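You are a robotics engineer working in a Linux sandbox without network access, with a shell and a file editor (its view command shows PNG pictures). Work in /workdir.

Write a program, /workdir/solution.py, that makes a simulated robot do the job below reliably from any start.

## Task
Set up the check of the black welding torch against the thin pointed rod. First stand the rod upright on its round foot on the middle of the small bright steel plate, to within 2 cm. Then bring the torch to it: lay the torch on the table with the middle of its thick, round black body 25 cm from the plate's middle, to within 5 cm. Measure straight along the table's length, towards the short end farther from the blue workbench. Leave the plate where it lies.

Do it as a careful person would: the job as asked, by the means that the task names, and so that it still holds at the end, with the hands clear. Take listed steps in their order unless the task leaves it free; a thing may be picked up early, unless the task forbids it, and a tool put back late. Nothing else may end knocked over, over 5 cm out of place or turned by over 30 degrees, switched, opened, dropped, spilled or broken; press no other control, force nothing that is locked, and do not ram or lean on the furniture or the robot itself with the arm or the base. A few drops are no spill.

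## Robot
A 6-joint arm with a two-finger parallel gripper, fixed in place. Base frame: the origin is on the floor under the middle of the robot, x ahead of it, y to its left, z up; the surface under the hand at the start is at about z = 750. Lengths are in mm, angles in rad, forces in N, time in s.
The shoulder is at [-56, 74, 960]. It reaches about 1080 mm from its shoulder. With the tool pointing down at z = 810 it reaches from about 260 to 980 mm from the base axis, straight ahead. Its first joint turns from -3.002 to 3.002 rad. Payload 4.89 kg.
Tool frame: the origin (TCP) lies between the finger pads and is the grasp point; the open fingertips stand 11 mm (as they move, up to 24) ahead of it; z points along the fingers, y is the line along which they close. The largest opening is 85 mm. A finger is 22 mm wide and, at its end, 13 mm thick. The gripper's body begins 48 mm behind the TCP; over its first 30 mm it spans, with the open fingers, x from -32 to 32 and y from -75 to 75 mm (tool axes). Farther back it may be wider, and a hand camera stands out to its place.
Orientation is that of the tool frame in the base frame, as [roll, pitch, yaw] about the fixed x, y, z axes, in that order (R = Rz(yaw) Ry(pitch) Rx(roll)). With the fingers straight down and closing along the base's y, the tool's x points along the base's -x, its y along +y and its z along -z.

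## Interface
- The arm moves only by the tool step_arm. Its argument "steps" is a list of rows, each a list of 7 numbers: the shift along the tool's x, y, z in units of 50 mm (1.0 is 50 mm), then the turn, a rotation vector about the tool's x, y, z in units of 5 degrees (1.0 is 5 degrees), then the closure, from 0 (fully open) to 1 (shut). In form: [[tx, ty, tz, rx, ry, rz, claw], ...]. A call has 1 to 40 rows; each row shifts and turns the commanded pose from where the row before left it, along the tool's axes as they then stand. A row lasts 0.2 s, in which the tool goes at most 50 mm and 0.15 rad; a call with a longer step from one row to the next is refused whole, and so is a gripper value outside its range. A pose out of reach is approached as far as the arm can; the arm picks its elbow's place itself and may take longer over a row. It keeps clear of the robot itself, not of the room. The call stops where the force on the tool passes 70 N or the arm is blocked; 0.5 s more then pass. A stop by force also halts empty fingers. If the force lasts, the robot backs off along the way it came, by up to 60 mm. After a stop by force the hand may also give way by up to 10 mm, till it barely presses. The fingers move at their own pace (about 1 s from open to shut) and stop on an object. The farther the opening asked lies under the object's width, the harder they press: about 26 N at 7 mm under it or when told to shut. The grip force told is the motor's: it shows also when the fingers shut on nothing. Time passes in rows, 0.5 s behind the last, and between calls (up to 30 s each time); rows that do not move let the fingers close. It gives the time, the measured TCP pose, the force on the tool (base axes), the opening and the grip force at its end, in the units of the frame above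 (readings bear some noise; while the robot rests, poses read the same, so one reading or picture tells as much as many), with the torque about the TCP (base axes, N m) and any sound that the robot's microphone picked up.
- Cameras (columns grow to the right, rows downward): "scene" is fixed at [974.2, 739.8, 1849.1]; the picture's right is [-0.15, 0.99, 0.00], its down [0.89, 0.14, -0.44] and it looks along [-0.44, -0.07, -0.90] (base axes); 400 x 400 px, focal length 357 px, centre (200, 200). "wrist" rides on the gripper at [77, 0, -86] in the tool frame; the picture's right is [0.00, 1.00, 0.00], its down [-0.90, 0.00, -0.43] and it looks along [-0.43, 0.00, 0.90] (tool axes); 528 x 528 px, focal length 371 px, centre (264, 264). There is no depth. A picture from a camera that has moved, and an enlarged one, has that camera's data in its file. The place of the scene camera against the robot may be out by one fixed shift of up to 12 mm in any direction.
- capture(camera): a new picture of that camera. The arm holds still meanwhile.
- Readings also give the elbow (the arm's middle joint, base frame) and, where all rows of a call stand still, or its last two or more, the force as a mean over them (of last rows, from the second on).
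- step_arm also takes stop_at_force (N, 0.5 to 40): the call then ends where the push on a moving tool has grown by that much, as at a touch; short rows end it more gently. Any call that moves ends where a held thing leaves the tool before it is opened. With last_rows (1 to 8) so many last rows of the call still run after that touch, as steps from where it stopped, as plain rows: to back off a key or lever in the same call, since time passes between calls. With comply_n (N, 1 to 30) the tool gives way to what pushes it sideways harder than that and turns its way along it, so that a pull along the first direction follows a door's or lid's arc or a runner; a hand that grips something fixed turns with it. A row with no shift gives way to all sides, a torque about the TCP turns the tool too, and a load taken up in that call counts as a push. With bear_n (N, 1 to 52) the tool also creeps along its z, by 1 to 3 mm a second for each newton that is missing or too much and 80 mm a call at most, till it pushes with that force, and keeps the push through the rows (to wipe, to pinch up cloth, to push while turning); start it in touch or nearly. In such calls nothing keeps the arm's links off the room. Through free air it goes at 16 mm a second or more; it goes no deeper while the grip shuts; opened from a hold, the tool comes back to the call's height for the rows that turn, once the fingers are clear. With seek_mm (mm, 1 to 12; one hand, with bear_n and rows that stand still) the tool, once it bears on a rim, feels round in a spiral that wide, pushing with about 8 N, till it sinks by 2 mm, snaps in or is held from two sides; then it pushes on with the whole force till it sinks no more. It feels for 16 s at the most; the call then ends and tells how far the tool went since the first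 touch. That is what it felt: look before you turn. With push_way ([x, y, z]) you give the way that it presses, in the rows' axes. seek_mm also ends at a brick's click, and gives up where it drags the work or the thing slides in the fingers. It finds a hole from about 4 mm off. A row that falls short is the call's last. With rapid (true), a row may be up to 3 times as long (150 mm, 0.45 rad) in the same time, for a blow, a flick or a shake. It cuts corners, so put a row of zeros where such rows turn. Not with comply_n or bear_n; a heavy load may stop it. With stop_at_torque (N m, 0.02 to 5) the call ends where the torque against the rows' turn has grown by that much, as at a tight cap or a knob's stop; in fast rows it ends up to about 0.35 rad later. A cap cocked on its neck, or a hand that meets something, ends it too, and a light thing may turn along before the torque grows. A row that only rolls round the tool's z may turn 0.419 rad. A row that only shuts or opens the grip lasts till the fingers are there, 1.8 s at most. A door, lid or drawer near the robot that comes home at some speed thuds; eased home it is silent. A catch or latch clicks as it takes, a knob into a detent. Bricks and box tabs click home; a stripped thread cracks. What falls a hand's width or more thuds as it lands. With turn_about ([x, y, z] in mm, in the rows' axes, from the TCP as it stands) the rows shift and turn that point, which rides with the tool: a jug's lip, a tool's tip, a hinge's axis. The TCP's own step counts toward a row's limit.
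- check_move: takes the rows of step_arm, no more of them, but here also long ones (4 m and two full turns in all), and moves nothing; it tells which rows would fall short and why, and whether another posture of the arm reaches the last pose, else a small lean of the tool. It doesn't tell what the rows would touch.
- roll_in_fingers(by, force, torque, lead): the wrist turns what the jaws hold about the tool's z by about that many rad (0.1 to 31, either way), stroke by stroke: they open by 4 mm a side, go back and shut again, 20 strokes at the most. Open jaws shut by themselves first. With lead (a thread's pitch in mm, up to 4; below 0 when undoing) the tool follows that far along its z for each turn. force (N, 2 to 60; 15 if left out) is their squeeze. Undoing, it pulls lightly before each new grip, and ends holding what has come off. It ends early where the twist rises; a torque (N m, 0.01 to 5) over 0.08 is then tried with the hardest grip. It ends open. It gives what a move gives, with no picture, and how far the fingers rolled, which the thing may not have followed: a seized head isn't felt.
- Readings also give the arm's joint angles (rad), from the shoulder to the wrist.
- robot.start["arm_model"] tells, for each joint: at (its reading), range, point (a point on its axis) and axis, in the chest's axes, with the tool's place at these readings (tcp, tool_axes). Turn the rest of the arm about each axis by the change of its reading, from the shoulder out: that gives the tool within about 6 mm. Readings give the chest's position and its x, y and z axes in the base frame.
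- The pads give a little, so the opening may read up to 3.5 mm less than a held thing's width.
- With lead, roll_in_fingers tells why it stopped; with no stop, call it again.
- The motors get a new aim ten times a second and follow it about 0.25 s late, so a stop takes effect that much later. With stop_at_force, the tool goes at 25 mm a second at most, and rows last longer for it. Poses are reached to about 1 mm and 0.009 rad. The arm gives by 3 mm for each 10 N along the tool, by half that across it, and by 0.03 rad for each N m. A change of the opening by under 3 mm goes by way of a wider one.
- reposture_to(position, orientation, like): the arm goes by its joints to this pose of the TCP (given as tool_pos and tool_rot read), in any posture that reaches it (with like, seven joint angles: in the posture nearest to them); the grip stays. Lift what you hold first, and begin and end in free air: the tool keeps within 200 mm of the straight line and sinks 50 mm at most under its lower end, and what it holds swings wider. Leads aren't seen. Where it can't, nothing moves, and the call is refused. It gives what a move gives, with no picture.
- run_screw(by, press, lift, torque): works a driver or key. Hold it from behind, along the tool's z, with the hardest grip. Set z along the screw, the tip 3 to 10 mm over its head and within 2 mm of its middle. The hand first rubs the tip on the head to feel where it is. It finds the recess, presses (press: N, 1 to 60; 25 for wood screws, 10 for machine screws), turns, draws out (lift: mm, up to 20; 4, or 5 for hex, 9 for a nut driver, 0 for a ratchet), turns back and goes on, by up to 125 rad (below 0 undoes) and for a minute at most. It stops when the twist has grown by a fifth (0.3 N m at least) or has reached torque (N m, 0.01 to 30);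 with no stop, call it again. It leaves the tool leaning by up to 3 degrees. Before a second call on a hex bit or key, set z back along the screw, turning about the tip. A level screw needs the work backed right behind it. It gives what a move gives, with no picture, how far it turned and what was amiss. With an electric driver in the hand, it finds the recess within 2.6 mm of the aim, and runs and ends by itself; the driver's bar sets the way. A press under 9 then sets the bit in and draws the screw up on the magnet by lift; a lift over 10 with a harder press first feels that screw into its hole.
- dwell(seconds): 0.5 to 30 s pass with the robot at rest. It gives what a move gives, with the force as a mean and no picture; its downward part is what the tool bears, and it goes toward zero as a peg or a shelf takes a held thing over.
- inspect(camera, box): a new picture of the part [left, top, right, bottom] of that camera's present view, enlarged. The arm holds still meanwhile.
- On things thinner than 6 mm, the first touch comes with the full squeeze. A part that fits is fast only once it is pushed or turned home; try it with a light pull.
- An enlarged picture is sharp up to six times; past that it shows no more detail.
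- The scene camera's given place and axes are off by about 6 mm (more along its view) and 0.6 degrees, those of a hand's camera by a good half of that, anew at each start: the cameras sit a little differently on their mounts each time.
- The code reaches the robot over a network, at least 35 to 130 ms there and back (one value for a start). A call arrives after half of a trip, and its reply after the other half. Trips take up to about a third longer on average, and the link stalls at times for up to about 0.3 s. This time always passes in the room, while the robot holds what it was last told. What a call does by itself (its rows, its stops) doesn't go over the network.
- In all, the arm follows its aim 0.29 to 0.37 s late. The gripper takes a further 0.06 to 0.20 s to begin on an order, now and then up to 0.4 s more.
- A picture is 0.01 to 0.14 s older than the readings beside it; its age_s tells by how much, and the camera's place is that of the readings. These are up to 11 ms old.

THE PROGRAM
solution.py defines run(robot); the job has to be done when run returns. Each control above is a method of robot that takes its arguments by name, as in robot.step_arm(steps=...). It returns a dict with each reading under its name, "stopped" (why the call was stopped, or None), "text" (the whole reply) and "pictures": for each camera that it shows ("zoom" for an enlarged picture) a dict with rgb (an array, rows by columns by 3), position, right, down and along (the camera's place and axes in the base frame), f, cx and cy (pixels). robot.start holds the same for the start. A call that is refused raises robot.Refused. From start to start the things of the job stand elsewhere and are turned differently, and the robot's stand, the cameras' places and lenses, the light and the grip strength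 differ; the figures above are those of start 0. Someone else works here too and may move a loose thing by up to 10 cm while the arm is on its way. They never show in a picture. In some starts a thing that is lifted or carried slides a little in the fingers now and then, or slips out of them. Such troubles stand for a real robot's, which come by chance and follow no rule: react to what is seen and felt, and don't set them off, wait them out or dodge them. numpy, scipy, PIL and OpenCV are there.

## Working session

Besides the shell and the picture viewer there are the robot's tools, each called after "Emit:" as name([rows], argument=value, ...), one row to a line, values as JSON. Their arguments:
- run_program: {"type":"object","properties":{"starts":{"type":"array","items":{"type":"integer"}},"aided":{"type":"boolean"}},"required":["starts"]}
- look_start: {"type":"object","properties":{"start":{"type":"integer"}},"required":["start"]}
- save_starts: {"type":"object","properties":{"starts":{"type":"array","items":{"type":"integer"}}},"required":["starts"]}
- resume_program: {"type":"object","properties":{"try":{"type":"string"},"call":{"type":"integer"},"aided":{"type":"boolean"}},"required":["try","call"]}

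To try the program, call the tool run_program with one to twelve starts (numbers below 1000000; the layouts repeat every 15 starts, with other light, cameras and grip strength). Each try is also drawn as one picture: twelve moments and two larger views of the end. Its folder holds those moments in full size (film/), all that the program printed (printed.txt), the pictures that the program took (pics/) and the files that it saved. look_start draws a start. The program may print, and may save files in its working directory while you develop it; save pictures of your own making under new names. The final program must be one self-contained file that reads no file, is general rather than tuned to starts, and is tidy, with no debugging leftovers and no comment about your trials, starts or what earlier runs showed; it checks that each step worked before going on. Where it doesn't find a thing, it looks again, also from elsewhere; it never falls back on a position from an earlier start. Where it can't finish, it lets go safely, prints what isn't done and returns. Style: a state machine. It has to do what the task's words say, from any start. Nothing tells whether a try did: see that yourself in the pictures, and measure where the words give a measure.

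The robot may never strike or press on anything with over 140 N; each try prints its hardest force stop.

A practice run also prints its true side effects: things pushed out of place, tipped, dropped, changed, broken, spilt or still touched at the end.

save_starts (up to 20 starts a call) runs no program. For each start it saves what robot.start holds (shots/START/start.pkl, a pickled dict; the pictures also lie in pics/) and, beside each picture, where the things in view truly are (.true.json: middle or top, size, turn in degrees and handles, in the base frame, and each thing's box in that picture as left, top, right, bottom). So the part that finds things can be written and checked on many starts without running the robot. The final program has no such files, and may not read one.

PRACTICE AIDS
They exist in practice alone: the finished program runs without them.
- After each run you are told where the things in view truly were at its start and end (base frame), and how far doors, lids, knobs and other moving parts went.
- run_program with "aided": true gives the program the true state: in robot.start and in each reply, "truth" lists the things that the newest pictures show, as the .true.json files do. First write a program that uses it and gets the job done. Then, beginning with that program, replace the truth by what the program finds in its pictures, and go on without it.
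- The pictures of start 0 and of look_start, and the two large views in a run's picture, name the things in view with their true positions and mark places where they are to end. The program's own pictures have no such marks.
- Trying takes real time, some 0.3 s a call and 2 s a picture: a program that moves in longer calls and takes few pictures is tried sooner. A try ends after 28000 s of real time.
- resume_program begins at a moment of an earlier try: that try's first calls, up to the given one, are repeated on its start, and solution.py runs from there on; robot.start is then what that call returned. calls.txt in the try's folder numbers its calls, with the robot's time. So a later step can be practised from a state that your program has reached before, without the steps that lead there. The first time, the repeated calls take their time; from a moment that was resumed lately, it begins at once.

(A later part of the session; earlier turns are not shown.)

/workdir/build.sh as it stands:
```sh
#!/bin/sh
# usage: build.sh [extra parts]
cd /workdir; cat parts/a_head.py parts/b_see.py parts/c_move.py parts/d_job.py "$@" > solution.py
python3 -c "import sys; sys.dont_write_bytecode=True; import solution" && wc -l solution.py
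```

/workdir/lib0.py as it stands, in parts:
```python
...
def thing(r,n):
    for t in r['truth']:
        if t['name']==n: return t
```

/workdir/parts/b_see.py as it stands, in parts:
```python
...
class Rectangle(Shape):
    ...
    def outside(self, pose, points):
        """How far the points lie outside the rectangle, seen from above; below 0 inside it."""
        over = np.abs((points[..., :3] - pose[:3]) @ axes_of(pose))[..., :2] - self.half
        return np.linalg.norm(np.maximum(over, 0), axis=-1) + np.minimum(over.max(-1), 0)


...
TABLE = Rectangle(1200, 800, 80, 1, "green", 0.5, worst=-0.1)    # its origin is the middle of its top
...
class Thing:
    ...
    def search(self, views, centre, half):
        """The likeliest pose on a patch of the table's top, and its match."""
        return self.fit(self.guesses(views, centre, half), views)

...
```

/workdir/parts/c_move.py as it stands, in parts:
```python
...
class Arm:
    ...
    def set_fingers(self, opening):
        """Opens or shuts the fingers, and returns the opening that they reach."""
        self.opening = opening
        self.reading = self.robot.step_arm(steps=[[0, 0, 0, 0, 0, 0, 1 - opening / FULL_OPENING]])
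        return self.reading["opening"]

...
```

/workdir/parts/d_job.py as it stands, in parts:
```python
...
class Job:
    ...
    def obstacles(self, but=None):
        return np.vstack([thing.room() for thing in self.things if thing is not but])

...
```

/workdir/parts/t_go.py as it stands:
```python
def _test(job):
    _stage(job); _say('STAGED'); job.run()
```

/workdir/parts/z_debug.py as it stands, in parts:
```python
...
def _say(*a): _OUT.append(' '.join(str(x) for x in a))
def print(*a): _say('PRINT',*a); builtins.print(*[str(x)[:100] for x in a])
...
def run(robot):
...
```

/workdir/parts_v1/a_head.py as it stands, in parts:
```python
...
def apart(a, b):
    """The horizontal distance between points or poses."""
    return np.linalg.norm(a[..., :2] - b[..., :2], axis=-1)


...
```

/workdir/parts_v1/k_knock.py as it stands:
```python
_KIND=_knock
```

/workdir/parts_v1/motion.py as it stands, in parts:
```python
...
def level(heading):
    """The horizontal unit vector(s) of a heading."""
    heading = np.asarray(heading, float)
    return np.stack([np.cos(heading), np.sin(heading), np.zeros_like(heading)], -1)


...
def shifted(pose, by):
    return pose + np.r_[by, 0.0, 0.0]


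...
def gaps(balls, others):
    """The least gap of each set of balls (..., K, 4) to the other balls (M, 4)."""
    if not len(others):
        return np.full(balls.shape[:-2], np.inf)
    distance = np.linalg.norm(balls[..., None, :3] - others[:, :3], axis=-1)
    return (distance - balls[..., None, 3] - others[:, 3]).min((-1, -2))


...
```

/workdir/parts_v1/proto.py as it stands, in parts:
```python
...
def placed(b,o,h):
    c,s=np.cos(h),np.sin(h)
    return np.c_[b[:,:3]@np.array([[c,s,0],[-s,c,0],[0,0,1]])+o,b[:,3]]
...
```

Emit:
run_program(starts=[42,43,44,45], aided=true)

```text
start 42: the program ran to its end; ended at 264 s after 145 calls; force stops 0; side effects: none; picture: runs/030_start42/film.png
truly, at the start (base frame, mm): thin pointed rod middle [533.0, 16.0, 819.0], turned -62.0 degrees; bright test plate middle [788.0, 465.0, 755.0], turned -90.0 degrees; welding torch middle [819.0, -64.0, 789.0], turned -19.0 degrees; welding table top top [600.0, 300.0, 750.0], turned -90.0 degrees; tube offcut middle [240.0, 150.0, 800.0], turned -90.0 degrees; gas nozzle middle [774.0, 91.0, 761.0], turned -19.0 degrees
truly, at the end (base frame, mm): thin pointed rod middle [788.0, 464.0, 829.0], turned -99.0 degrees; bright test plate middle [787.0, 464.0, 755.0], turned -90.0 degrees; welding torch middle [740.0, 293.0, 789.0], turned 11.0 degrees; welding table top top [600.0, 300.0, 750.0], turned -90.0 degrees; gas nozzle middle [623.0, 405.0, 761.0], turned 11.0 degrees
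The rod stands on the middle of the plate, and the torch lies 25 cm from it.
15 states; 3 BAD; cpu 119

start 43: the program ran to its end; ended at 266 s after 145 calls; force stops 0; side effects: none; picture: runs/030_start43/film.png
truly, at the start (base frame, mm): thin pointed rod middle [301.0, 694.0, 819.0], turned -85.0 degrees; bright test plate middle [194.0, 853.0, 755.0], turned -45.0 degrees; welding torch middle [660.0, 569.0, 789.0], turned 26.0 degrees; welding table top top [247.0, 672.0, 750.0], turned -45.0 degrees
truly, at the end (base frame, mm): thin pointed rod middle [195.0, 854.0, 829.0], turned 164.0 degrees; bright test plate middle [194.0, 853.0, 755.0], turned -45.0 degrees; welding torch middle [288.0, 718.0, 789.0], turned 45.0 degrees; welding table top top [247.0, 672.0, 750.0], turned -45.0 degrees; tube offcut middle [125.0, 412.0, 800.0], turned -45.0 degrees; gas nozzle middle [128.0, 745.0, 761.0], turned 45.0 degrees
solution.py:1222: RuntimeWarning: invalid value encountered in arccos
  e=f'err {np.round(c-T[:3])}'+(f' {np.degrees(wrap(self.pose[3]-T[3])):.0f}deg' if self.name=='torch' else '')+(f' tilt {np.degrees(np.arccos(axes_of(self.pose)[2,2])):.0f}/{_W["rod"][2]}' if self.name=='rod' else '')
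The rod stands on the middle of the plate, and the torch lies 25 cm from it.
15 states; 1 BAD; cpu 114

start 44: the program ran to its end; ended at 71 s after 40 calls; force stops 0; side effects: rod is still touched; picture: runs/030_start44/film.png
truly, at the start (base frame, mm): thin pointed rod middle [336.0, 606.0, 819.0], turned -148.0 degrees; bright test plate middle [179.0, 989.0, 755.0], turned -45.0 degrees; welding torch middle [695.0, 534.0, 789.0], turned 26.0 degrees; welding table top top [283.0, 636.0, 750.0], turned -45.0 degrees; tube offcut middle [245.0, 386.0, 800.0], turned -45.0 degrees
truly, at the end (base frame, mm): thin pointed rod middle [335.0, 610.0, 819.0], turned -149.0 degrees; bright test plate middle [179.0, 989.0, 755.0], turned -45.0 degrees; welding torch middle [695.0, 534.0, 789.0], turned 26.0 degrees; welding table top top [283.0, 636.0, 750.0], turned -45.0 degrees; gas nozzle middle [553.0, 612.0, 761.0], turned 26.0 degrees
    require(not stopped, f"the arm did not get there ({stopped})")
    ~~~~~~~^^^^^^^^^^^^^^^^^^^^^^^^^^^^^^^^^^^^^^^^^^^^^^^^^^^^^^^
  File "solution.py", line 29, in require
    raise Trouble(trouble)
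<run_path>.Trouble: the arm did not get there (stopped in row 1: the force on the tool changed by as much as was asked; the commanded pose now lies on the row's line, as far along as the tool got)

4 states; 0 BAD; cpu 44

start 45: the program ran to its end; ended at 274 s after 146 calls; force stops 0; side effects: none; picture: runs/030_start45/film.png
truly, at the start (base frame, mm): thin pointed rod middle [390.0, 683.0, 819.0], turned -45.0 degrees; bright test plate middle [208.0, 1025.0, 755.0], turned -45.0 degrees; welding torch middle [695.0, 605.0, 789.0], turned 26.0 degrees; welding table top top [283.0, 707.0, 750.0], turned -45.0 degrees; tube offcut middle [223.0, 435.0, 800.0], turned -45.0 degrees; gas nozzle middle [553.0, 683.0, 761.0], turned 26.0 degrees
truly, at the end (base frame, mm): thin pointed rod middle [210.0, 1023.0, 829.0], turned -125.0 degrees; bright test plate middle [208.0, 1025.0, 755.0], turned -45.0 degrees; welding torch middle [293.0, 868.0, 789.0], turned 58.0 degrees; welding table top top [283.0, 707.0, 750.0], turned -45.0 degrees; gas nozzle middle [131.0, 861.0, 761.0], turned 58.0 degrees; tube offcut middle [223.0, 435.0, 800.0], turned -45.0 degrees
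solution.py:1222: RuntimeWarning: invalid value encountered in arccos
  e=f'err {np.round(c-T[:3])}'+(f' {np.degrees(wrap(self.pose[3]-T[3])):.0f}deg' if self.name=='torch' else '')+(f' tilt {np.degrees(np.arccos(axes_of(self.pose)[2,2])):.0f}/{_W["rod"][2]}' if self.name=='rod' else '')
The rod stands on the middle of the plate, and the torch lies 25 cm from it.
15 states; 0 BAD; cpu 100
```

```bash
cd /workdir && for s in 42 43 45; do echo == $s; sed -n '/dropped outside/,/STATE place_rod/p' runs/030_start$s/out.txt | grep -v "rows .* open 8\|bench\|table" | cut -c1-190; done; echo; tail -32 runs/030_start44/out.txt | head -14 | cut -c1-200
```

```text
== 42
dropped outside by 15.82812854267432
    #41 t=87.7 rows 1 -> [731.0, 373.6, 879.2] open 44.6 F [-0.3, -0.5, 0.4] 
    #42 weigh 0.1 z 879.2 open 44.6
    #43 t=90.0 rows 1 -> [731.0, 373.6, 879.1] open 44.6 F [0.0, -0.4, -0.3] 
    #44 t=91.4 rows 4 -> [710.2, 362.6, 928.9] open 44.6 F [0.0, 0.7, -0.3] 
    #45 t=93.1 rows 5 -> [686.5, 347.4, 987.5] open 44.6 F [0.0, -0.9, 0.0] 
STAGED
STATE survey
  find plate True m=[0.84] [785. 466. 760.  91.   0.   0.] err [-3.  1.  0.] 4.0s
  find torch True m=[0.67] [ 816. -151.  798.  112.   12.  -14.] err [-2.  4.  0.] -1deg 8.4s
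  find rod False m=[0.01] [734. 375. 750.  29.   0.   0.] err [-3. 20. -2.] tilt 0/16 BAD 7.4s
  find tube True m=[0.68] [239. 150. 750.   0.   0.   0.] err [-1.  0.  0.] 0.6s
STATE check_rod
  track plate True m=[0.81 0.81] [786. 464. 760.  90.   0.   0.] err [-2. -1.  0.] 0.1s
  track rod True m=[0.59 0.14] [735. 374. 756. 276.  16.   2.] err [-2. -0.  2.] tilt 16/16 0.3s
STATE pick_rod
  track rod True m=[0.7  0.57] [735. 374. 756.  89. -19.  -0.] err [-2. -3.  0.] tilt 19/16 0.2s
    #76 t=150.8 rows 4 -> [732.6, 296.0, 879.0] open 44.6 F [-0.1, 0.4, 0.0] 
  track rod True m=[0.58 0.66] [736. 374. 750.  89.   0.   0.] err [-1. 19. -2.] tilt 0/16 BAD 0.4s
    #79 t=154.4 rows 11 -> [734.4, 338.7, 846.8] open 44.6 F [0.2, -0.6, 0.2] 
    #80 t=156.0 rows 1 -> [734.3, 338.6, 846.8] open 5.7 F [-0.3, -0.7, 0.0] 
    #81 t=157.9 rows 6 -> [734.9, 339.7, 881.9] open 5.7 F [0.3, 0.2, -0.2] 
    #82 weigh 0.8 z 881.8 open 5.7
STATE place_rod
== 43
dropped outside by 4.600697242855066
    #41 t=76.5 rows 1 -> [238.9, 782.1, 875.6] open 44.8 F [-0.5, -0.1, 0.8] 
    #42 weigh -0.1 z 875.6 open 44.8
    #43 t=79.0 rows 1 -> [238.9, 782.1, 875.6] open 44.8 F [0.0, 0.4, 0.0] 
      truth: rod [249. 765. 826.]->[253. 755. 821.] yaw -141.0 tilt 15
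    #44 t=80.6 rows 4 -> [231.8, 751.9, 921.7] open 44.8 F [-0.2, -0.2, 0.3] 
    #45 t=82.4 rows 5 -> [223.0, 714.7, 972.8] open 44.8 F [0.2, -0.7, 0.9] 
STAGED
STATE survey
  find plate True m=[0.85] [193. 855. 759. 136.   0.   0.] err [-1.  2. -1.] 3.7s
  find torch True m=[0.67] [719. 509. 797. 157.  12. -14.] err [-4.  4. -1.] -0deg 8.0s
  find rod False m=[0.23] [240. 785. 750.  77.   0.   0.] err [-13.  30.  -2.] tilt 0/15 BAD 7.0s
  find tube True m=[0.83] [125. 415. 749.   0.   0.   0.] err [ 0.  3. -1.] 0.9s
STATE check_rod
  track plate True m=[0.82 0.82] [192. 856. 759. 135.   0.   0.] err [-2.  3. -1.] 0.2s
  track rod True m=[0.63 0.16] [238. 768. 755. 336.  14.   5.] err [-2.  1.  1.] tilt 15/15 0.3s
STATE pick_rod
  track rod True m=[0.7  0.54] [239. 768. 755. 137. -16.  -0.] err [-1.  0.  1.] tilt 16/15 0.3s
    #76 t=142.9 rows 4 -> [291.1, 718.6, 880.6] open 44.8 F [0.0, 0.0, -0.7] 
  track rod True m=[0.62 0.6 ] [239. 768. 755. 137. -14.  -1.] err [-2.  1.  1.] tilt 14/15 0.4s
    #79 t=146.7 rows 11 -> [260.2, 747.2, 849.2] open 44.8 F [-0.7, 0.3, 0.4] 
    #80 t=148.6 rows 1 -> [260.1, 747.1, 849.1] open 6.0 F [-1.0, -0.4, -0.2] 
    #81 t=150.3 rows 5 -> [260.2, 748.6, 882.8] open 6.0 F [-0.4, 0.9, -1.6] 
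    #82 weigh 0.8 z 882.7 open 6.0
STATE place_rod
== 45
dropped outside by 11.1985061243081
    #41 t=82.6 rows 1 -> [249.7, 941.1, 875.7] open 45.0 F [-0.2, -0.1, -0.1] 
    #42 weigh -0.1 z 875.8 open 45.0
    #43 t=84.9 rows 1 -> [249.7, 941.1, 875.8] open 45.0 F [1.1, -0.4, 0.2] 
      truth: rod [258. 925. 824.]->[249. 931. 819.] yaw -132.0 tilt 0
    #44 t=86.4 rows 4 -> [240.3, 893.5, 906.2] open 45.0 F [-0.3, 0.5, 0.1] 
    #45 t=88.2 rows 5 -> [230.4, 842.8, 941.2] open 45.0 F [-0.6, -0.7, -0.2] 
STAGED
STATE survey
  find plate True m=[0.89] [ 205. 1023.  760.  134.    0.    0.] err [-3. -2. -0.] 4.1s
  find torch True m=[0.67] [752. 541. 797. 156.  12. -14.] err [-6.  0. -0.] -1deg 9.0s
  find rod True m=[0.66] [247. 928. 750. 135.   0.   0.] err [-2. -3. -0.] tilt 0/0 6.6s
  find tube True m=[0.87] [221. 435. 750.   0.   0.   0.] err [-2. -0. -0.] 0.8s
STATE check_rod
  track plate True m=[0.77 0.8 ] [ 208. 1023.  760.  135.    0.    0.] err [ 0. -2. -0.] 0.1s
  track rod True m=[0.65 0.65] [247. 929. 750. 135.   0.   0.] err [-2. -2. -0.] tilt 0/0 0.2s
STATE pick_rod
  track rod True m=[0.65 0.66] [248. 929. 750.  79.   0.   0.] err [-1. -2. -0.] tilt 0/0 0.3s
    #76 t=145.1 rows 4 -> [237.5, 877.9, 873.2] open 44.6 F [0.1, 0.3, 0.6] 
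  track rod True m=[0.64 0.64] [248. 929. 750.  79.   0.   0.] err [-1. -2. -0.] tilt 0/0 0.4s
    #79 t=148.7 rows 11 -> [246.9, 925.2, 846.7] open 44.6 F [0.0, 0.2, 0.1] 
    #80 t=150.3 rows 1 -> [247.9, 925.2, 847.1] open 5.4 F [2.7, 0.3, -1.1] 
    #81 t=152.4 rows 7 -> [247.5, 934.0, 848.6] open 6.1 F [1.4, -2.8, 0.1] 
    #82 t=154.2 rows 5 -> [247.7, 924.1, 880.7] open 5.7 F [-0.7, 0.0, -0.9] 
    #83 weigh 0.9 z 880.6 open 5.7
STATE place_rod

    #34 t=62.0 rows 12 -> [333.6, 602.3, 846.0] open 45.6 F [0.6, -1.6, -0.2] 
    #35 t=63.8 rows 1 -> [334.0, 602.0, 846.1] open 6.0 F [2.0, -1.1, -0.4] 
    #36 t=66.0 rows 7 -> [338.4, 615.6, 851.4] open 6.0 F [-0.4, 0.0, -1.3] 
    #37 t=67.7 rows 5 -> [332.9, 604.1, 881.2] open 6.0 F [0.0, -0.2, 0.1] 
    #38 weigh -0.1 z 881.2 open 6.0
    #40 t=70.5 rows 17 -> [332.8, 604.4, 881.2] open 6.0 F [-0.4, 0.4, 0.4] stopped in row 1: the force on the tool changed by as much as was aske
Traceback (most recent call last):
  File "solution.py", line 1249, in run
    (globals().get('_test') or Job.run)(j)
    ~~~~~~~~~~~~~~~~~~~~~~~~~~~~~~~~~~~^^^
  File "solution.py", line 1278, in _test
    _stage(job); _say('STAGED'); job.run()
    ~~~~~~^^^^^
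  File "solution.py", line 1275, in _stage
```

```bash
cd /workdir && sed -i 's/np.arccos(axes_of(self.pose)\[2,2\])/np.arccos(min(1,axes_of(self.pose)[2,2]))/' parts/z_debug.py && ./build.sh parts/z_debug.py parts/t_stage.py parts/k_knock.py parts/t_go.py
```

```text
1278 solution.py
```

Emit:
run_program(starts=[46,47,39,50], aided=true)

```text
start 46: the program ran to its end; ended at 283 s after 134 calls; force stops 0; side effects: none; picture: runs/031_start46/film.png
truly, at the start (base frame, mm): thin pointed rod middle [667.0, 295.0, 819.0], turned -29.0 degrees; bright test plate middle [535.0, 610.0, 755.0], turned -90.0 degrees; welding torch middle [869.0, -114.0, 789.0], turned -19.0 degrees; welding table top top [650.0, 250.0, 750.0], turned -90.0 degrees; tube offcut middle [332.0, 100.0, 800.0], turned -90.0 degrees
truly, at the end (base frame, mm): thin pointed rod middle [536.0, 607.0, 829.0], turned -128.0 degrees; bright test plate middle [535.0, 610.0, 755.0], turned -90.0 degrees; welding torch middle [487.0, 440.0, 789.0], turned 12.0 degrees; welding table top top [650.0, 250.0, 750.0], turned -90.0 degrees; tube offcut middle [332.0, 100.0, 800.0], turned -90.0 degrees; gas nozzle middle [370.0, 551.0, 761.0], turned 12.0 degrees
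The rod stands on the middle of the plate, and the torch lies 25 cm from it.
14 states; 2 BAD; cpu 113

start 47: the program ran to its end; ended at 309 s after 170 calls; force stops 0; side effects: none; picture: runs/031_start47/film.png
truly, at the start (base frame, mm): thin pointed rod middle [259.0, 653.0, 819.0], turned 29.0 degrees; bright test plate middle [120.0, 773.0, 755.0], turned -45.0 degrees; welding torch middle [695.0, 534.0, 789.0], turned 26.0 degrees; welding table top top [283.0, 636.0, 750.0], turned -45.0 degrees; tube offcut middle [176.0, 361.0, 800.0], turned -45.0 degrees; gas nozzle middle [553.0, 612.0, 761.0], turned 26.0 degrees
truly, at the end (base frame, mm): thin pointed rod middle [119.0, 773.0, 829.0], turned -175.0 degrees; bright test plate middle [119.0, 773.0, 755.0], turned -45.0 degrees; welding torch middle [215.0, 636.0, 789.0], turned 46.0 degrees; tube offcut middle [176.0, 361.0, 800.0], turned -45.0 degrees; gas nozzle middle [55.0, 662.0, 761.0], turned 46.0 degrees
The rod stands on the middle of the plate, and the torch lies 25 cm from it.
20 states; 1 BAD; cpu 120

start 39: the program ran to its end; ended at 341 s after 185 calls; force stops 0; side effects: none; picture: runs/031_start39/film.png
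truly, at the start (base frame, mm): thin pointed rod middle [384.0, 759.0, 819.0], turned 77.0 degrees; bright test plate middle [248.0, 984.0, 755.0], turned -45.0 degrees; welding torch middle [660.0, 569.0, 789.0], turned 26.0 degrees; welding table top top [247.0, 672.0, 750.0], turned -45.0 degrees
truly, at the end (base frame, mm): thin pointed rod middle [249.0, 983.0, 829.0], turned -134.0 degrees; bright test plate middle [248.0, 984.0, 755.0], turned -45.0 degrees; welding torch middle [344.0, 847.0, 789.0], turned 44.0 degrees; welding table top top [247.0, 672.0, 750.0], turned -45.0 degrees; gas nozzle middle [185.0, 877.0, 761.0], turned 44.0 degrees
PLACE_ROD: there is no clear way for the arm
The rod stands on the middle of the plate, and the torch lies 25 cm from it.
19 states; 4 BAD; cpu 152

start 50: the program ran to its end; ended at 342 s after 172 calls; force stops 0; side effects: none; picture: runs/031_start50/film.png
truly, at the start (base frame, mm): thin pointed rod middle [441.0, 684.0, 819.0], turned 130.0 degrees; bright test plate middle [189.0, 1063.0, 755.0], turned -45.0 degrees; welding torch middle [695.0, 604.0, 789.0], turned 26.0 degrees; welding table top top [283.0, 707.0, 750.0], turned -45.0 degrees; tube offcut middle [159.0, 449.0, 800.0], turned -45.0 degrees
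truly, at the end (base frame, mm): thin pointed rod middle [190.0, 1064.0, 829.0], turned 9.0 degrees; bright test plate middle [189.0, 1062.0, 755.0], turned -45.0 degrees; welding torch middle [277.0, 911.0, 789.0], turned 55.0 degrees; welding table top top [283.0, 707.0, 750.0], turned -45.0 degrees; gas nozzle middle [116.0, 911.0, 761.0], turned 55.0 degrees
PICK_ROD: the arm did not get there (stopped in row 6: the held thing left the tool; the commanded p
The rod stands on the middle of the plate, and the torch lies 25 cm from it.
18 states; 2 BAD; cpu 164
```

```bash
cd /workdir && for s in 47 39 50; do echo == $s; sed -n '/STAGED/,/STATE check_torch/p' runs/031_start$s/out.txt | grep -v "rows .* open 8\|bench\|table\|torch\|tube\|track plate" | cut -c1-170; done
```

```text
== 47
STAGED
STATE survey
  find plate True m=[0.91] [120. 773. 760. 134.   0.   0.] err [-0. -0. -0.] 4.9s
  find rod False m=[0.18] [258. 653. 750. 135.   0.   0.] err [-76.  57.  60.] tilt 0/95 BAD 8.3s
STATE check_rod
  track rod True m=[0.55 0.07] [282. 640. 767. 318.  96.  -3.] err [ 2.  1. -0.] tilt 96/95 0.3s
STATE pick_rod
  track rod True m=[0.5  0.01] [284. 635. 767. 326.  97.   4.] err [ 3. -3. -0.] tilt 96/95 0.3s
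    #64 t=133.6 rows 4 -> [357.4, 580.4, 814.2] open 30.3 F [0.7, -0.9, 0.2] 
  track rod False m=[0.24 0.08] [284. 635. 767. 326.  97.   4.] err [ 3. -3. -0.] tilt 96/95 0.3s
    #67 t=135.9 rows 4 -> [398.2, 555.8, 859.4] open 30.3 F [-1.0, 0.1, 0.1] 
STATE check_rod
  track rod True m=[0.58 0.06] [282. 635. 767. 326.  97.   4.] err [ 3. -3. -0.] tilt 96/95 0.3s
STATE pick_rod
  track rod True m=[0.52 0.02] [284. 635. 767. 326.  97.   4.] err [ 3. -3. -0.] tilt 96/95 0.3s
    #76 t=148.8 rows 4 -> [358.7, 579.9, 816.5] open 29.9 F [0.7, -0.6, -0.1] 
  track rod False m=[0.26 0.09] [284. 635. 767. 326.  97.   4.] err [ 3. -3. -0.] tilt 96/95 0.3s
    #79 t=151.2 rows 4 -> [397.9, 554.1, 858.9] open 29.9 F [0.2, 0.2, -0.2] 
STATE check_rod
  track rod True m=[0.58 0.06] [284. 635. 767. 326.  97.   4.] err [ 3. -3. -0.] tilt 96/95 0.3s
STATE pick_rod
  track rod True m=[0.48 0.  ] [281. 637. 767. 326.  97.   4.] err [ 0. -2. -0.] tilt 96/95 0.3s
    #88 t=164.3 rows 4 -> [356.0, 582.3, 816.0] open 30.0 F [0.4, 0.1, 0.6] 
  track rod False m=[0.32 0.14] [281. 637. 767. 326.  97.   4.] err [ 0. -2. -0.] tilt 96/95 0.3s
    #91 t=166.7 rows 4 -> [393.4, 555.5, 858.4] open 30.0 F [0.4, 0.1, -0.4] 
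STATE check_rod
  track rod True m=[0.53 0.08] [284. 635. 767. 326.  97.   4.] err [ 3. -3. -0.] tilt 96/95 0.3s
STATE pick_rod
  track rod True m=[0.49 0.01] [281. 637. 767. 326.  97.   4.] err [ 0. -2. -0.] tilt 96/95 0.2s
    #100 t=179.4 rows 4 -> [356.8, 583.3, 813.9] open 29.7 F [-0.6, 0.5, 0.1] 
  track rod True m=[0.41 0.1 ] [284. 635. 767. 326.  97.   4.] err [ 3. -3. -0.] tilt 96/95 0.3s
    #103 t=183.2 rows 11 -> [321.2, 605.7, 777.7] open 29.7 F [-0.6, -0.3, -0.8] 
    #104 t=184.7 rows 1 -> [322.0, 606.0, 778.4] open 5.9 F [2.1, 2.0, 1.4] 
    #105 t=186.5 rows 5 -> [321.9, 604.9, 810.6] open 5.9 F [-0.4, 0.3, -0.5] 
    #106 weigh 1.0 z 810.5 open 5.9
STATE place_rod
    #110 t=199.4 rows 40 -> [249.2, 758.2, 836.0] open 5.9 F [0.4, 0.4, 0.1] 
    #111 t=202.5 rows 12 -> [225.2, 806.4, 836.7] open 5.9 F [-0.3, -0.4, -1.7] 
  track_in_hand rod True m=[0.68] [222. 824. 786. 101.  -3.   0.] err [ 0. -2.  1.] tilt 3/1 0.2s
    #115 t=210.0 rows 6 -> [122.9, 758.7, 830.7] open 5.9 F [-0.5, 0.1, -0.5] 
  track_in_hand rod True m=[0.63] [120. 774. 779. 101.  -1.   0.] err [ 0. -2. -0.] tilt 1/1 0.2s
    #119 t=213.4 rows 1 -> [122.4, 757.3, 826.3] open 5.9 F [-0.8, 0.6, -0.8] 
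    #120 weigh 1.1 z 826.1 open 5.9
    #121 t=217.6 rows 40 -> [122.6, 757.6, 812.3] open 5.9 F [-0.2, -0.8, 1.4] stopped in row 11: the force on the tool changed by as much as was ask
    #122 weigh -0.4 z 812.3 open 5.9
    #123 t=220.6 rows 1 -> [122.6, 757.6, 812.3] open 30.1 F [0.2, -0.1, -0.9] 
    #124 t=222.1 rows 4 -> [129.6, 718.5, 850.4] open 30.1 F [0.0, 0.5, 0.2] 
    #125 t=223.8 rows 5 -> [138.2, 671.1, 894.6] open 30.1 F [-0.5, -0.8, -0.6] 
STATE check_rod
  track rod True m=[0.74 0.74] [120. 773. 760. 100.   0.   0.] err [ 1.  0. -0.] tilt 0/0 0.2s
== 39
STAGED
STATE survey
  find plate True m=[0.86] [250. 983. 760. 137.   0.   0.] err [ 2. -1.  0.] 4.0s
  find rod False m=[0.22] [385. 760. 749. 135.   0.   0.] err [33. 92. 56.] tilt 0/98 BAD 8.1s
STATE check_rod
  track rod True m=[0.73 0.15] [374. 733. 767. 246.  96.  -6.] err [ 1. -0. -3.] tilt 96/98 0.3s
STATE pick_rod
  track rod True m=[ 0.65 -0.  ] [376. 733. 767.  67. -96.   4.] err [ 2.  0. -3.] tilt 96/98 0.3s
    #64 t=123.2 rows 4 -> [346.7, 660.2, 826.6] open 30.6 F [0.2, -0.2, 0.1] 
  track rod True m=[0.59 0.27] [374. 727. 767.  67. -96.   4.] err [-1. -6. -3.] tilt 96/98 0.3s
    #67 t=126.7 rows 11 -> [359.5, 687.7, 778.2] open 30.6 F [0.5, -0.3, -0.5] 
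    #68 t=128.2 rows 1 -> [359.6, 687.7, 778.2] open 6.0 F [0.1, 0.3, 0.1] 
    #69 t=130.2 rows 6 -> [358.1, 687.6, 815.1] open 6.0 F [0.4, 0.1, -1.1] 
    #70 weigh 1.1 z 815.1 open 6.0
STATE place_rod
    #74 t=143.4 rows 40 -> [221.5, 820.5, 833.2] open 6.0 F [-0.1, 0.2, -1.3] 
    #75 t=147.7 rows 17 -> [163.0, 883.2, 832.8] open 6.0 F [0.5, -0.1, -1.3] 
  track_in_hand rod True m=[0.56] [172. 893. 787. 229.  -8.   0.] err [6. 6. 1.] tilt 8/1 BAD 0.3s
PRINT PLACE_ROD: there is no clear way for the arm
STATE recover
    #78 weigh 0.8 z 832.9 open 6.0
    #79 t=162.2 rows 40 -> [164.0, 883.9, 796.3] open 6.0 F [0.8, 0.3, 1.3] stopped in row 29: the force on the tool changed by as much as was ask
    #80 weigh -0.4 z 796.3 open 6.0
    #81 t=164.8 rows 1 -> [163.6, 884.2, 796.3] open 29.8 F [-0.1, 0.1, -0.1] 
    #82 t=166.4 rows 4 -> [131.4, 846.8, 822.2] open 29.8 F [-0.3, 0.0, 0.0] 
    #83 t=168.1 rows 5 -> [93.4, 802.7, 852.8] open 29.8 F [-0.4, 0.3, -0.3] 
STATE survey
  find plate True m=[0.82] [248. 984. 760. 136.   0.   0.] err [-0.  0. -0.] 3.3s
  find rod True m=[0.68] [173. 895. 750. 135.   0.   0.] err [1. 2. 1.] tilt 0/0 5.9s
STATE check_rod
  track rod True m=[0.8 0.8] [173. 894. 750. 135.   0.   0.] err [1. 1. 1.] tilt 0/0 0.2s
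STATE pick_rod
  track rod True m=[0.72 0.72] [174. 895. 750.  83.   0.   0.] err [2. 2. 1.] tilt 0/0 0.2s
    #113 t=224.6 rows 4 -> [170.2, 851.7, 885.3] open 45.5 F [0.2, 0.3, 0.2] 
  track rod True m=[0.75 0.75] [174. 895. 750.  83.   0.   0.] err [2. 2. 1.] tilt 0/0 0.2s
    #116 t=228.2 rows 12 -> [171.3, 889.5, 846.3] open 45.5 F [0.1, 0.4, 0.1] 
    #117 t=230.0 rows 1 -> [171.4, 890.3, 846.6] open 5.6 F [0.2, -0.8, -0.1] 
    #118 t=232.1 rows 7 -> [174.1, 903.6, 849.5] open 5.6 F [-0.2, 0.6, -0.5] 
    #119 t=233.8 rows 5 -> [172.6, 889.9, 881.5] open 5.6 F [-0.8, 0.6, -0.2] 
    #120 weigh 0.8 z 881.5 open 5.6
STATE place_rod
  track_in_hand rod True m=[0.79] [174. 894. 786.  83.   0.   0.] err [1. 1. 1.] tilt 0/0 0.2s
    #124 t=238.4 rows 2 -> [173.2, 892.8, 880.1] open 5.6 F [-1.0, 0.1, 0.2] 
  track_in_hand rod True m=[0.8] [175. 897. 784.  79.  -0.   0.] err [1. 1. 1.] tilt 0/0 0.2s
    #128 t=245.6 rows 6 -> [247.6, 980.6, 877.2] open 5.6 F [-0.7, 0.4, -1.2] 
  track_in_hand rod True m=[0.7] [249. 985. 780.  79.  -0.   0.] err [1. 2. 0.] tilt 0/0 0.2s
    #132 t=249.5 rows 1 -> [245.9, 981.4, 870.3] open 5.6 F [-0.1, 0.3, -1.4] 
    #133 weigh 1.1 z 870.4 open 5.6
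    #134 t=253.8 rows 30 -> [248.4, 980.1, 856.4] open 5.6 F [0.3, -1.1, -0.1] stopped in row 12: the force on the tool changed by as much as was ask
    #135 weigh 0.3 z 856.4 open 5.6
    #136 t=256.6 rows 1 -> [248.4, 980.2, 856.5] open 44.8 F [0.0, -0.4, -0.1] 
    #137 t=258.2 rows 4 -> [240.8, 942.9, 894.9] open 44.8 F [0.5, 0.0, -0.2] 
    #138 t=259.9 rows 5 -> [232.8, 897.2, 944.2] open 44.8 F [0.1, -0.6, 0.8] 
STATE check_rod
  track rod True m=[0.69 0.69] [249. 985. 760.  79.   0.   0.] err [ 0.  2. -0.] tilt 0/0 0.2s
== 50
STAGED
STATE survey
  find plate True m=[0.89] [ 187. 1064.  759.  136.    0.    0.] err [-2.  1. -1.] 3.8s
  find rod False m=[0.25] [441. 684. 750. 135.   0.   0.] err [21. 94. 57.] tilt 0/98 BAD 8.4s
STATE check_rod
  track rod True m=[0.52 0.08] [435. 656. 766. 258.  96.   0.] err [ 1. -1. -3.] tilt 96/98 0.3s
STATE pick_rod
  track rod True m=[0.53 0.23] [436. 659. 766. 255.  97.  -3.] err [ 2.  2. -3.] tilt 96/98 0.3s
    #64 t=128.9 rows 4 -> [416.7, 573.4, 820.6] open 30.3 F [-0.6, -0.2, 0.4] 
  track rod True m=[0.55 0.14] [436. 653. 766. 255.  97.  -2.] err [ 1. -4. -3.] tilt 97/98 0.3s
    #67 t=132.7 rows 12 -> [425.0, 610.0, 776.9] open 30.3 F [0.1, -0.1, 0.1] 
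    #68 t=134.2 rows 1 -> [424.9, 610.0, 776.9] open 6.1 F [1.0, 0.5, -0.1] 
    #69 t=136.6 rows 6 -> [425.6, 607.8, 813.5] open 0.0 F [-1.2, -0.2, -0.7] stopped in row 6: the held thing left the tool; the commanded pose is 
PRINT PICK_ROD: the arm did not get there (stopped in row 6: the held thing left the tool; the commanded pose is now the measured one)
STATE recover
    #70 weigh 0.2 z 813.4 open 0.0
    #71 t=139.4 rows 1 -> [425.6, 607.8, 813.4] open 29.9 F [-0.4, -0.6, 0.5] 
    #72 t=140.9 rows 4 -> [415.9, 572.4, 854.9] open 29.9 F [-0.8, -0.5, 0.3] 
    #73 t=142.6 rows 5 -> [406.5, 532.4, 904.4] open 29.9 F [0.2, -0.4, 0.3] 
STATE survey
  find plate True m=[0.9] [ 188. 1063.  760.  135.    0.    0.] err [-1.  0. -0.] 5.0s
  find rod False m=[0.18] [ 439.  657.  749. -105.    0.    0.] err [35. 74. 56.] tilt 0/98 BAD 6.5s
STATE check_rod
  track rod True m=[0.51 0.09] [412. 654. 767. 264.  96.   0.] err [ 1.  3. -3.] tilt 96/98 0.2s
STATE pick_rod
  track rod True m=[0.56 0.  ] [412. 648. 767. 272.  97.   7.] err [ 2. -3. -3.] tilt 97/98 0.2s
    #102 t=203.5 rows 3 -> [408.3, 561.4, 819.2] open 30.3 F [1.0, -0.7, 0.7] 
  track rod True m=[0.52 0.13] [412. 648. 767. 272.  97.   8.] err [ 1. -3. -3.] tilt 96/98 0.2s
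    #105 t=206.9 rows 11 -> [409.1, 597.0, 779.6] open 30.3 F [0.0, 0.9, -0.2] 
      truth: rod [404. 583. 762.]->[410. 583. 762.] yaw 180.0 tilt 98
    #106 t=208.4 rows 1 -> [409.0, 597.0, 779.6] open 5.8 F [-0.6, 0.2, -0.1] 
    #107 t=210.1 rows 5 -> [409.0, 597.6, 813.4] open 5.8 F [-0.5, -0.7, -0.9] 
    #108 weigh 0.9 z 813.4 open 5.8
STATE place_rod
    #112 t=226.9 rows 40 -> [217.7, 829.3, 834.2] open 5.8 F [-0.1, -0.1, -0.9] 
    #113 t=234.1 rows 20 -> [116.0, 953.2, 834.3] open 5.8 F [-0.1, 0.4, -0.1] 
  track_in_hand rod True m=[0.7] [118. 974. 779.  83.  -5.   0.] err [-0. -1.  1.] tilt 5/4 0.2s
    #117 t=241.7 rows 6 -> [187.5, 1047.8, 835.6] open 5.8 F [-0.1, -0.8, -0.4] 
  track_in_hand rod True m=[0.67] [ 190. 1064.  778.   83.    0.    0.] err [1. 0. 0.] tilt 0/1 0.2s
    #121 t=244.6 rows 1 -> [186.9, 1048.2, 832.5] open 5.8 F [-0.8, -0.2, -1.5] 
    #122 weigh 0.7 z 832.4 open 5.8
    #123 t=248.7 rows 40 -> [188.0, 1047.8, 817.9] open 5.8 F [1.3, -0.3, 0.7] stopped in row 11: the force on the tool changed by as much as was ask
    #124 weigh 0.2 z 817.9 open 5.8
    #125 t=251.4 rows 1 -> [188.0, 1047.7, 817.9] open 30.2 F [0.1, -0.5, 0.1] 
    #126 t=252.9 rows 4 -> [182.3, 1005.4, 851.5] open 30.2 F [-0.2, 0.5, 0.5] 
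    #127 t=254.6 rows 5 -> [177.8, 954.9, 893.2] open 30.2 F [-0.1, -0.4, 0.9] 
STATE check_rod
  track rod True m=[0.57 0.57] [ 189. 1064.  760.   83.    0.    0.] err [-1.  0. -0.] tilt 0/1 0.3s
```

```bash
cd /workdir && grep -H "truth:" runs/*/out.txt | python3 -c "
import sys,re
import numpy as np
for l in sys.stdin:
    m=re.search(r'truth: (\w+) \[([^\]]*)\]->\[([^\]]*)\]',l)
    if not m: continue
    a,b=(np.array(m.group(i).split(),float) for i in (2,3))
    if np.linalg.norm(a-b)>20: print(l.split(':')[0][5:-8],m.group(1),a,b,round(np.linalg.norm(a-b)))
"; grep -h "PRINT" runs/0{1,2}*/out.txt | cut -c1-110 | sort | uniq -c | sort -rn
```

```text
023_start39 rod [384. 759. 819.] [330. 681. 762.] 111
023_start40 rod [528. 407. 819.] [429. 423. 759.] 117
026_start46 rod [667. 295. 819.] [646. 266. 819.] 36
026_start46 rod [646. 266. 819.] [609. 216. 762.] 84
026_start47 rod [259. 653. 819.] [293. 652. 820.] 34
026_start47 rod [293. 652. 820.] [331. 590. 759.] 95
026_start49 rod [498. 136. 819.] [517. 107. 820.] 35
026_start49 rod [517. 107. 820.] [558.  57. 761.] 88
027_start39 rod [384. 759. 819.] [373. 724. 819.] 37
027_start39 rod [373. 724. 819.] [351. 667. 761.] 84
027_start39 rod [347. 666. 761.] [352. 785. 762.] 119
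027_start46 rod [667. 295. 819.] [646. 266. 820.] 36
027_start46 rod [646. 266. 820.] [610. 216. 762.] 85
027_start47 rod [259. 653. 819.] [294. 653. 820.] 35
027_start47 rod [294. 653. 820.] [324. 585. 759.] 96
027_start47 offcut [176. 361. 800.] [184. 402. 800.] 42
027_start49 rod [498. 136. 819.] [520. 104. 821.] 39
027_start49 rod [520. 104. 821.] [565.  49. 760.] 94
028_start47 offcut [176. 361. 800.] [171. 333. 800.] 28
031_start39 rod [384. 759. 819.] [373. 724. 819.] 37
031_start39 rod [373. 724. 819.] [352. 668. 762.] 83
031_start46 rod [667. 295. 819.] [646. 266. 820.] 36
031_start46 rod [646. 266. 820.] [609. 216. 762.] 85
031_start47 rod [259. 653. 819.] [294. 652. 820.] 35
031_start47 rod [294. 652. 820.] [334. 596. 759.] 92
031_start50 rod [441. 684. 819.] [434. 651. 819.] 34
031_start50 rod [434. 651. 819.] [420. 590. 762.] 85
     36 PRINT The rod stands on the middle of the plate, and the torch lies 25 cm from it.
      9 PRINT SURVEY: the rod is not in sight
      8 PRINT RECOVER: the arm fell short of its goal
      3 PRINT PLACE_ROD: the arm did not get there (stopped in row 6: the force on the tool changed by as much as was 
      2 PRINT PLACE_ROD: the arm did not get there (stopped in row 7: the force on the tool changed by as much as was 
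      1 PRINT PLACE_ROD: the rod hangs by its tip
      1 PRINT PLACE_ROD: the plate is not in sight
      1 PRINT PLACE_ROD: the arm stopped on its way (stopped in row 9: the held thing left the tool; the commanded pos
      1 PRINT PLACE_ROD: the arm stopped on its way (stopped in row 12: the held thing left the tool; the commanded po
      1 PRINT PLACE_ROD: the arm did not get there (stopped in row 4: the force on the tool changed by as much as was 
      1 PRINT PLACE_ROD: a pose is out of reach
      1 PRINT PICK_ROD: the rod does not hang free
      1 PRINT PICK_ROD: the fingers missed the rod
      1 PRINT PICK_ROD: the arm fell short of its goal
      1 PRINT Not done: standing the rod on the middle of the plate.
      1 PRINT Not done: laying the torch 25 cm from the plate.
      1 PRINT CHECK_ROD: the rod is not in sight
```

```bash
cd /workdir && cat > parts/k_slip.py <<'EOF'

def _test(job):
    rng=np.random.default_rng(int(abs(job.robot.start['pictures']['scene']['f'])*1000))
    follow=job.arm.follow; done=set()
    def f(poses,**o):
        if job.held is job.torch and len(poses)>10 and 'slip' not in done:
            done.add('slip'); follow(poses[:int(len(poses)*rng.uniform(.3,1))],**o)
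            _say('STAGED let go'); job.arm.set_fingers(50); job.arm.set_fingers(0)
            return 'staged slip'
        return follow(poses,**o)
    job.arm.follow=f
    def fool(name,thing):
        orig=getattr(job,name)
        def g():
            if name not in done:
                done.add(name)
                for _ in range(50):
                    p=shifted(thing.pose,rng.uniform(70,100)*level(rng.uniform(0,7))); room=placed(thing.balls,p)
                    if gaps(room,job.obstacles(thing))>15 and TABLE.outside(job.arm.table,room).max()<-25 and apart(p,job.arm.body.hub)<1050: break
                _say('STAGED belief',thing.name,(p-thing.pose)[:2].round()); thing.pose=p
            return orig()
        setattr(job,name,g)
    fool('pick_rod',job.rod); fool('place_rod',job.plate); fool('pick_torch',job.torch)
    job.run()
EOF
./build.sh parts/z_debug.py parts/k_slip.py
```

```text
1279 solution.py
```

Emit:
run_program(starts=[51,52,53,55,56], aided=true)

```text
start 51: the program ran to its end; ended at 1182 s after 616 calls; force stops 0; side effects: none; picture: runs/032_start51/film.png
truly, at the start (base frame, mm): thin pointed rod middle [467.0, 638.0, 819.0], turned -76.0 degrees; bright test plate middle [315.0, 921.0, 755.0], turned -45.0 degrees; welding torch middle [695.0, 534.0, 789.0], turned 26.0 degrees; welding table top top [283.0, 636.0, 750.0], turned -45.0 degrees; tube offcut middle [122.0, 416.0, 800.0], turned -45.0 degrees
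truly, at the end (base frame, mm): thin pointed rod middle [314.0, 920.0, 829.0], turned -59.0 degrees; bright test plate middle [315.0, 921.0, 755.0], turned -45.0 degrees; welding torch middle [408.0, 777.0, 785.0], turned 48.0 degrees; welding table top top [283.0, 636.0, 750.0], turned -45.0 degrees; gas nozzle middle [246.0, 791.0, 764.0], turned 48.0 degrees
PLACE_TORCH: the arm did not get there (staged slip)
PICK_TORCH: the hand met something on its way to the torch
PICK_TORCH: the hand met something on its way to the torch
The rod stands on the middle of the plate, and the torch lies 25 cm from it.
93 states; 1 BAD; cpu 457

start 52: the program ran to its end; ended at 312 s after 168 calls; force stops 0; side effects: none; picture: runs/032_start52/film.png
truly, at the start (base frame, mm): thin pointed rod middle [288.0, 645.0, 819.0], turned 121.0 degrees; bright test plate middle [140.0, 957.0, 755.0], turned -45.0 degrees; welding torch middle [730.0, 499.0, 789.0], turned 26.0 degrees; welding table top top [318.0, 601.0, 750.0], turned -45.0 degrees
truly, at the end (base frame, mm): thin pointed rod middle [141.0, 956.0, 829.0], turned 105.0 degrees; bright test plate middle [140.0, 956.0, 755.0], turned -45.0 degrees; welding torch middle [231.0, 809.0, 789.0], turned 52.0 degrees; welding table top top [318.0, 601.0, 750.0], turned -45.0 degrees; tube offcut middle [328.0, 399.0, 800.0], turned -45.0 degrees; gas nozzle middle [70.0, 819.0, 761.0], turned 52.0 degrees
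PLACE_TORCH: the arm did not get there (staged slip)
The rod stands on the middle of the plate, and the torch lies 25 cm from it.
21 states; 0 BAD; cpu 113

start 53: the program ran to its end; ended at 340 s after 170 calls; force stops 0; side effects: none; picture: runs/032_start53/film.png
truly, at the start (base frame, mm): thin pointed rod middle [398.0, 85.0, 819.0], turned -137.0 degrees; bright test plate middle [415.0, 578.0, 755.0], turned -90.0 degrees; welding torch middle [819.0, -114.0, 789.0], turned -19.0 degrees; welding table top top [600.0, 250.0, 750.0], turned -90.0 degrees; tube offcut middle [265.0, 100.0, 800.0], turned -90.0 degrees; gas nozzle middle [774.0, 41.0, 761.0], turned -19.0 degrees
truly, at the end (base frame, mm): thin pointed rod middle [416.0, 577.0, 829.0], turned -167.0 degrees; bright test plate middle [415.0, 579.0, 755.0], turned -90.0 degrees; welding torch middle [502.0, 310.0, 789.0], turned -122.0 degrees; welding table top top [600.0, 250.0, 750.0], turned -90.0 degrees; tube offcut middle [265.0, 100.0, 800.0], turned -90.0 degrees
PLACE_TORCH: the arm did not get there (staged slip)
The rod stands on the middle of the plate, and the torch lies 25 cm from it.
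21 states; 0 BAD; cpu 118

start 55: the program ran to its end; ended at 322 s after 170 calls; force stops 0; side effects: none; picture: runs/032_start55/film.png
truly, at the start (base frame, mm): thin pointed rod middle [528.0, 407.0, 819.0], turned -18.0 degrees; bright test plate middle [218.0, 743.0, 755.0], turned -45.0 degrees; welding torch middle [695.0, 534.0, 789.0], turned 26.0 degrees; welding table top top [283.0, 636.0, 750.0], turned -45.0 degrees; tube offcut middle [250.0, 287.0, 800.0], turned -45.0 degrees; gas nozzle middle [553.0, 612.0, 761.0], turned 26.0 degrees
truly, at the end (base frame, mm): thin pointed rod middle [221.0, 744.0, 829.0], turned 19.0 degrees; bright test plate middle [218.0, 743.0, 755.0], turned -45.0 degrees; welding torch middle [316.0, 600.0, 784.0], turned 48.0 degrees; welding table top top [283.0, 636.0, 750.0], turned -45.0 degrees; tube offcut middle [250.0, 287.0, 800.0], turned -45.0 degrees; gas nozzle middle [154.0, 615.0, 762.0], turned 48.0 degrees
PLACE_TORCH: the arm did not get there (staged slip)
The rod stands on the middle of the plate, and the torch lies 25 cm from it.
21 states; 2 BAD; cpu 115

start 56: the program ran to its end; ended at 411 s after 212 calls; force stops 0; side effects: none; picture: runs/032_start56/film.png
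truly, at the start (base frame, mm): thin pointed rod middle [274.0, 510.0, 819.0], turned 68.0 degrees; bright test plate middle [97.0, 906.0, 755.0], turned -45.0 degrees; welding torch middle [730.0, 498.0, 789.0], turned 26.0 degrees; welding table top top [318.0, 601.0, 750.0], turned -45.0 degrees; tube offcut middle [256.0, 327.0, 800.0], turned -45.0 degrees; gas nozzle middle [589.0, 576.0, 761.0], turned 26.0 degrees
truly, at the end (base frame, mm): thin pointed rod middle [99.0, 906.0, 829.0], turned 101.0 degrees; bright test plate middle [97.0, 905.0, 755.0], turned -45.0 degrees; welding torch middle [189.0, 745.0, 785.0], turned 56.0 degrees; welding table top top [318.0, 601.0, 750.0], turned -45.0 degrees; gas nozzle middle [27.0, 736.0, 764.0], turned 56.0 degrees; tube offcut middle [256.0, 327.0, 800.0], turned -45.0 degrees
PLACE_ROD: the rod hangs by its tip
PLACE_TORCH: the arm did not get there (staged slip)
The rod stands on the middle of the plate, and the torch lies 25 cm from it.
26 states; 1 BAD; cpu 162
```

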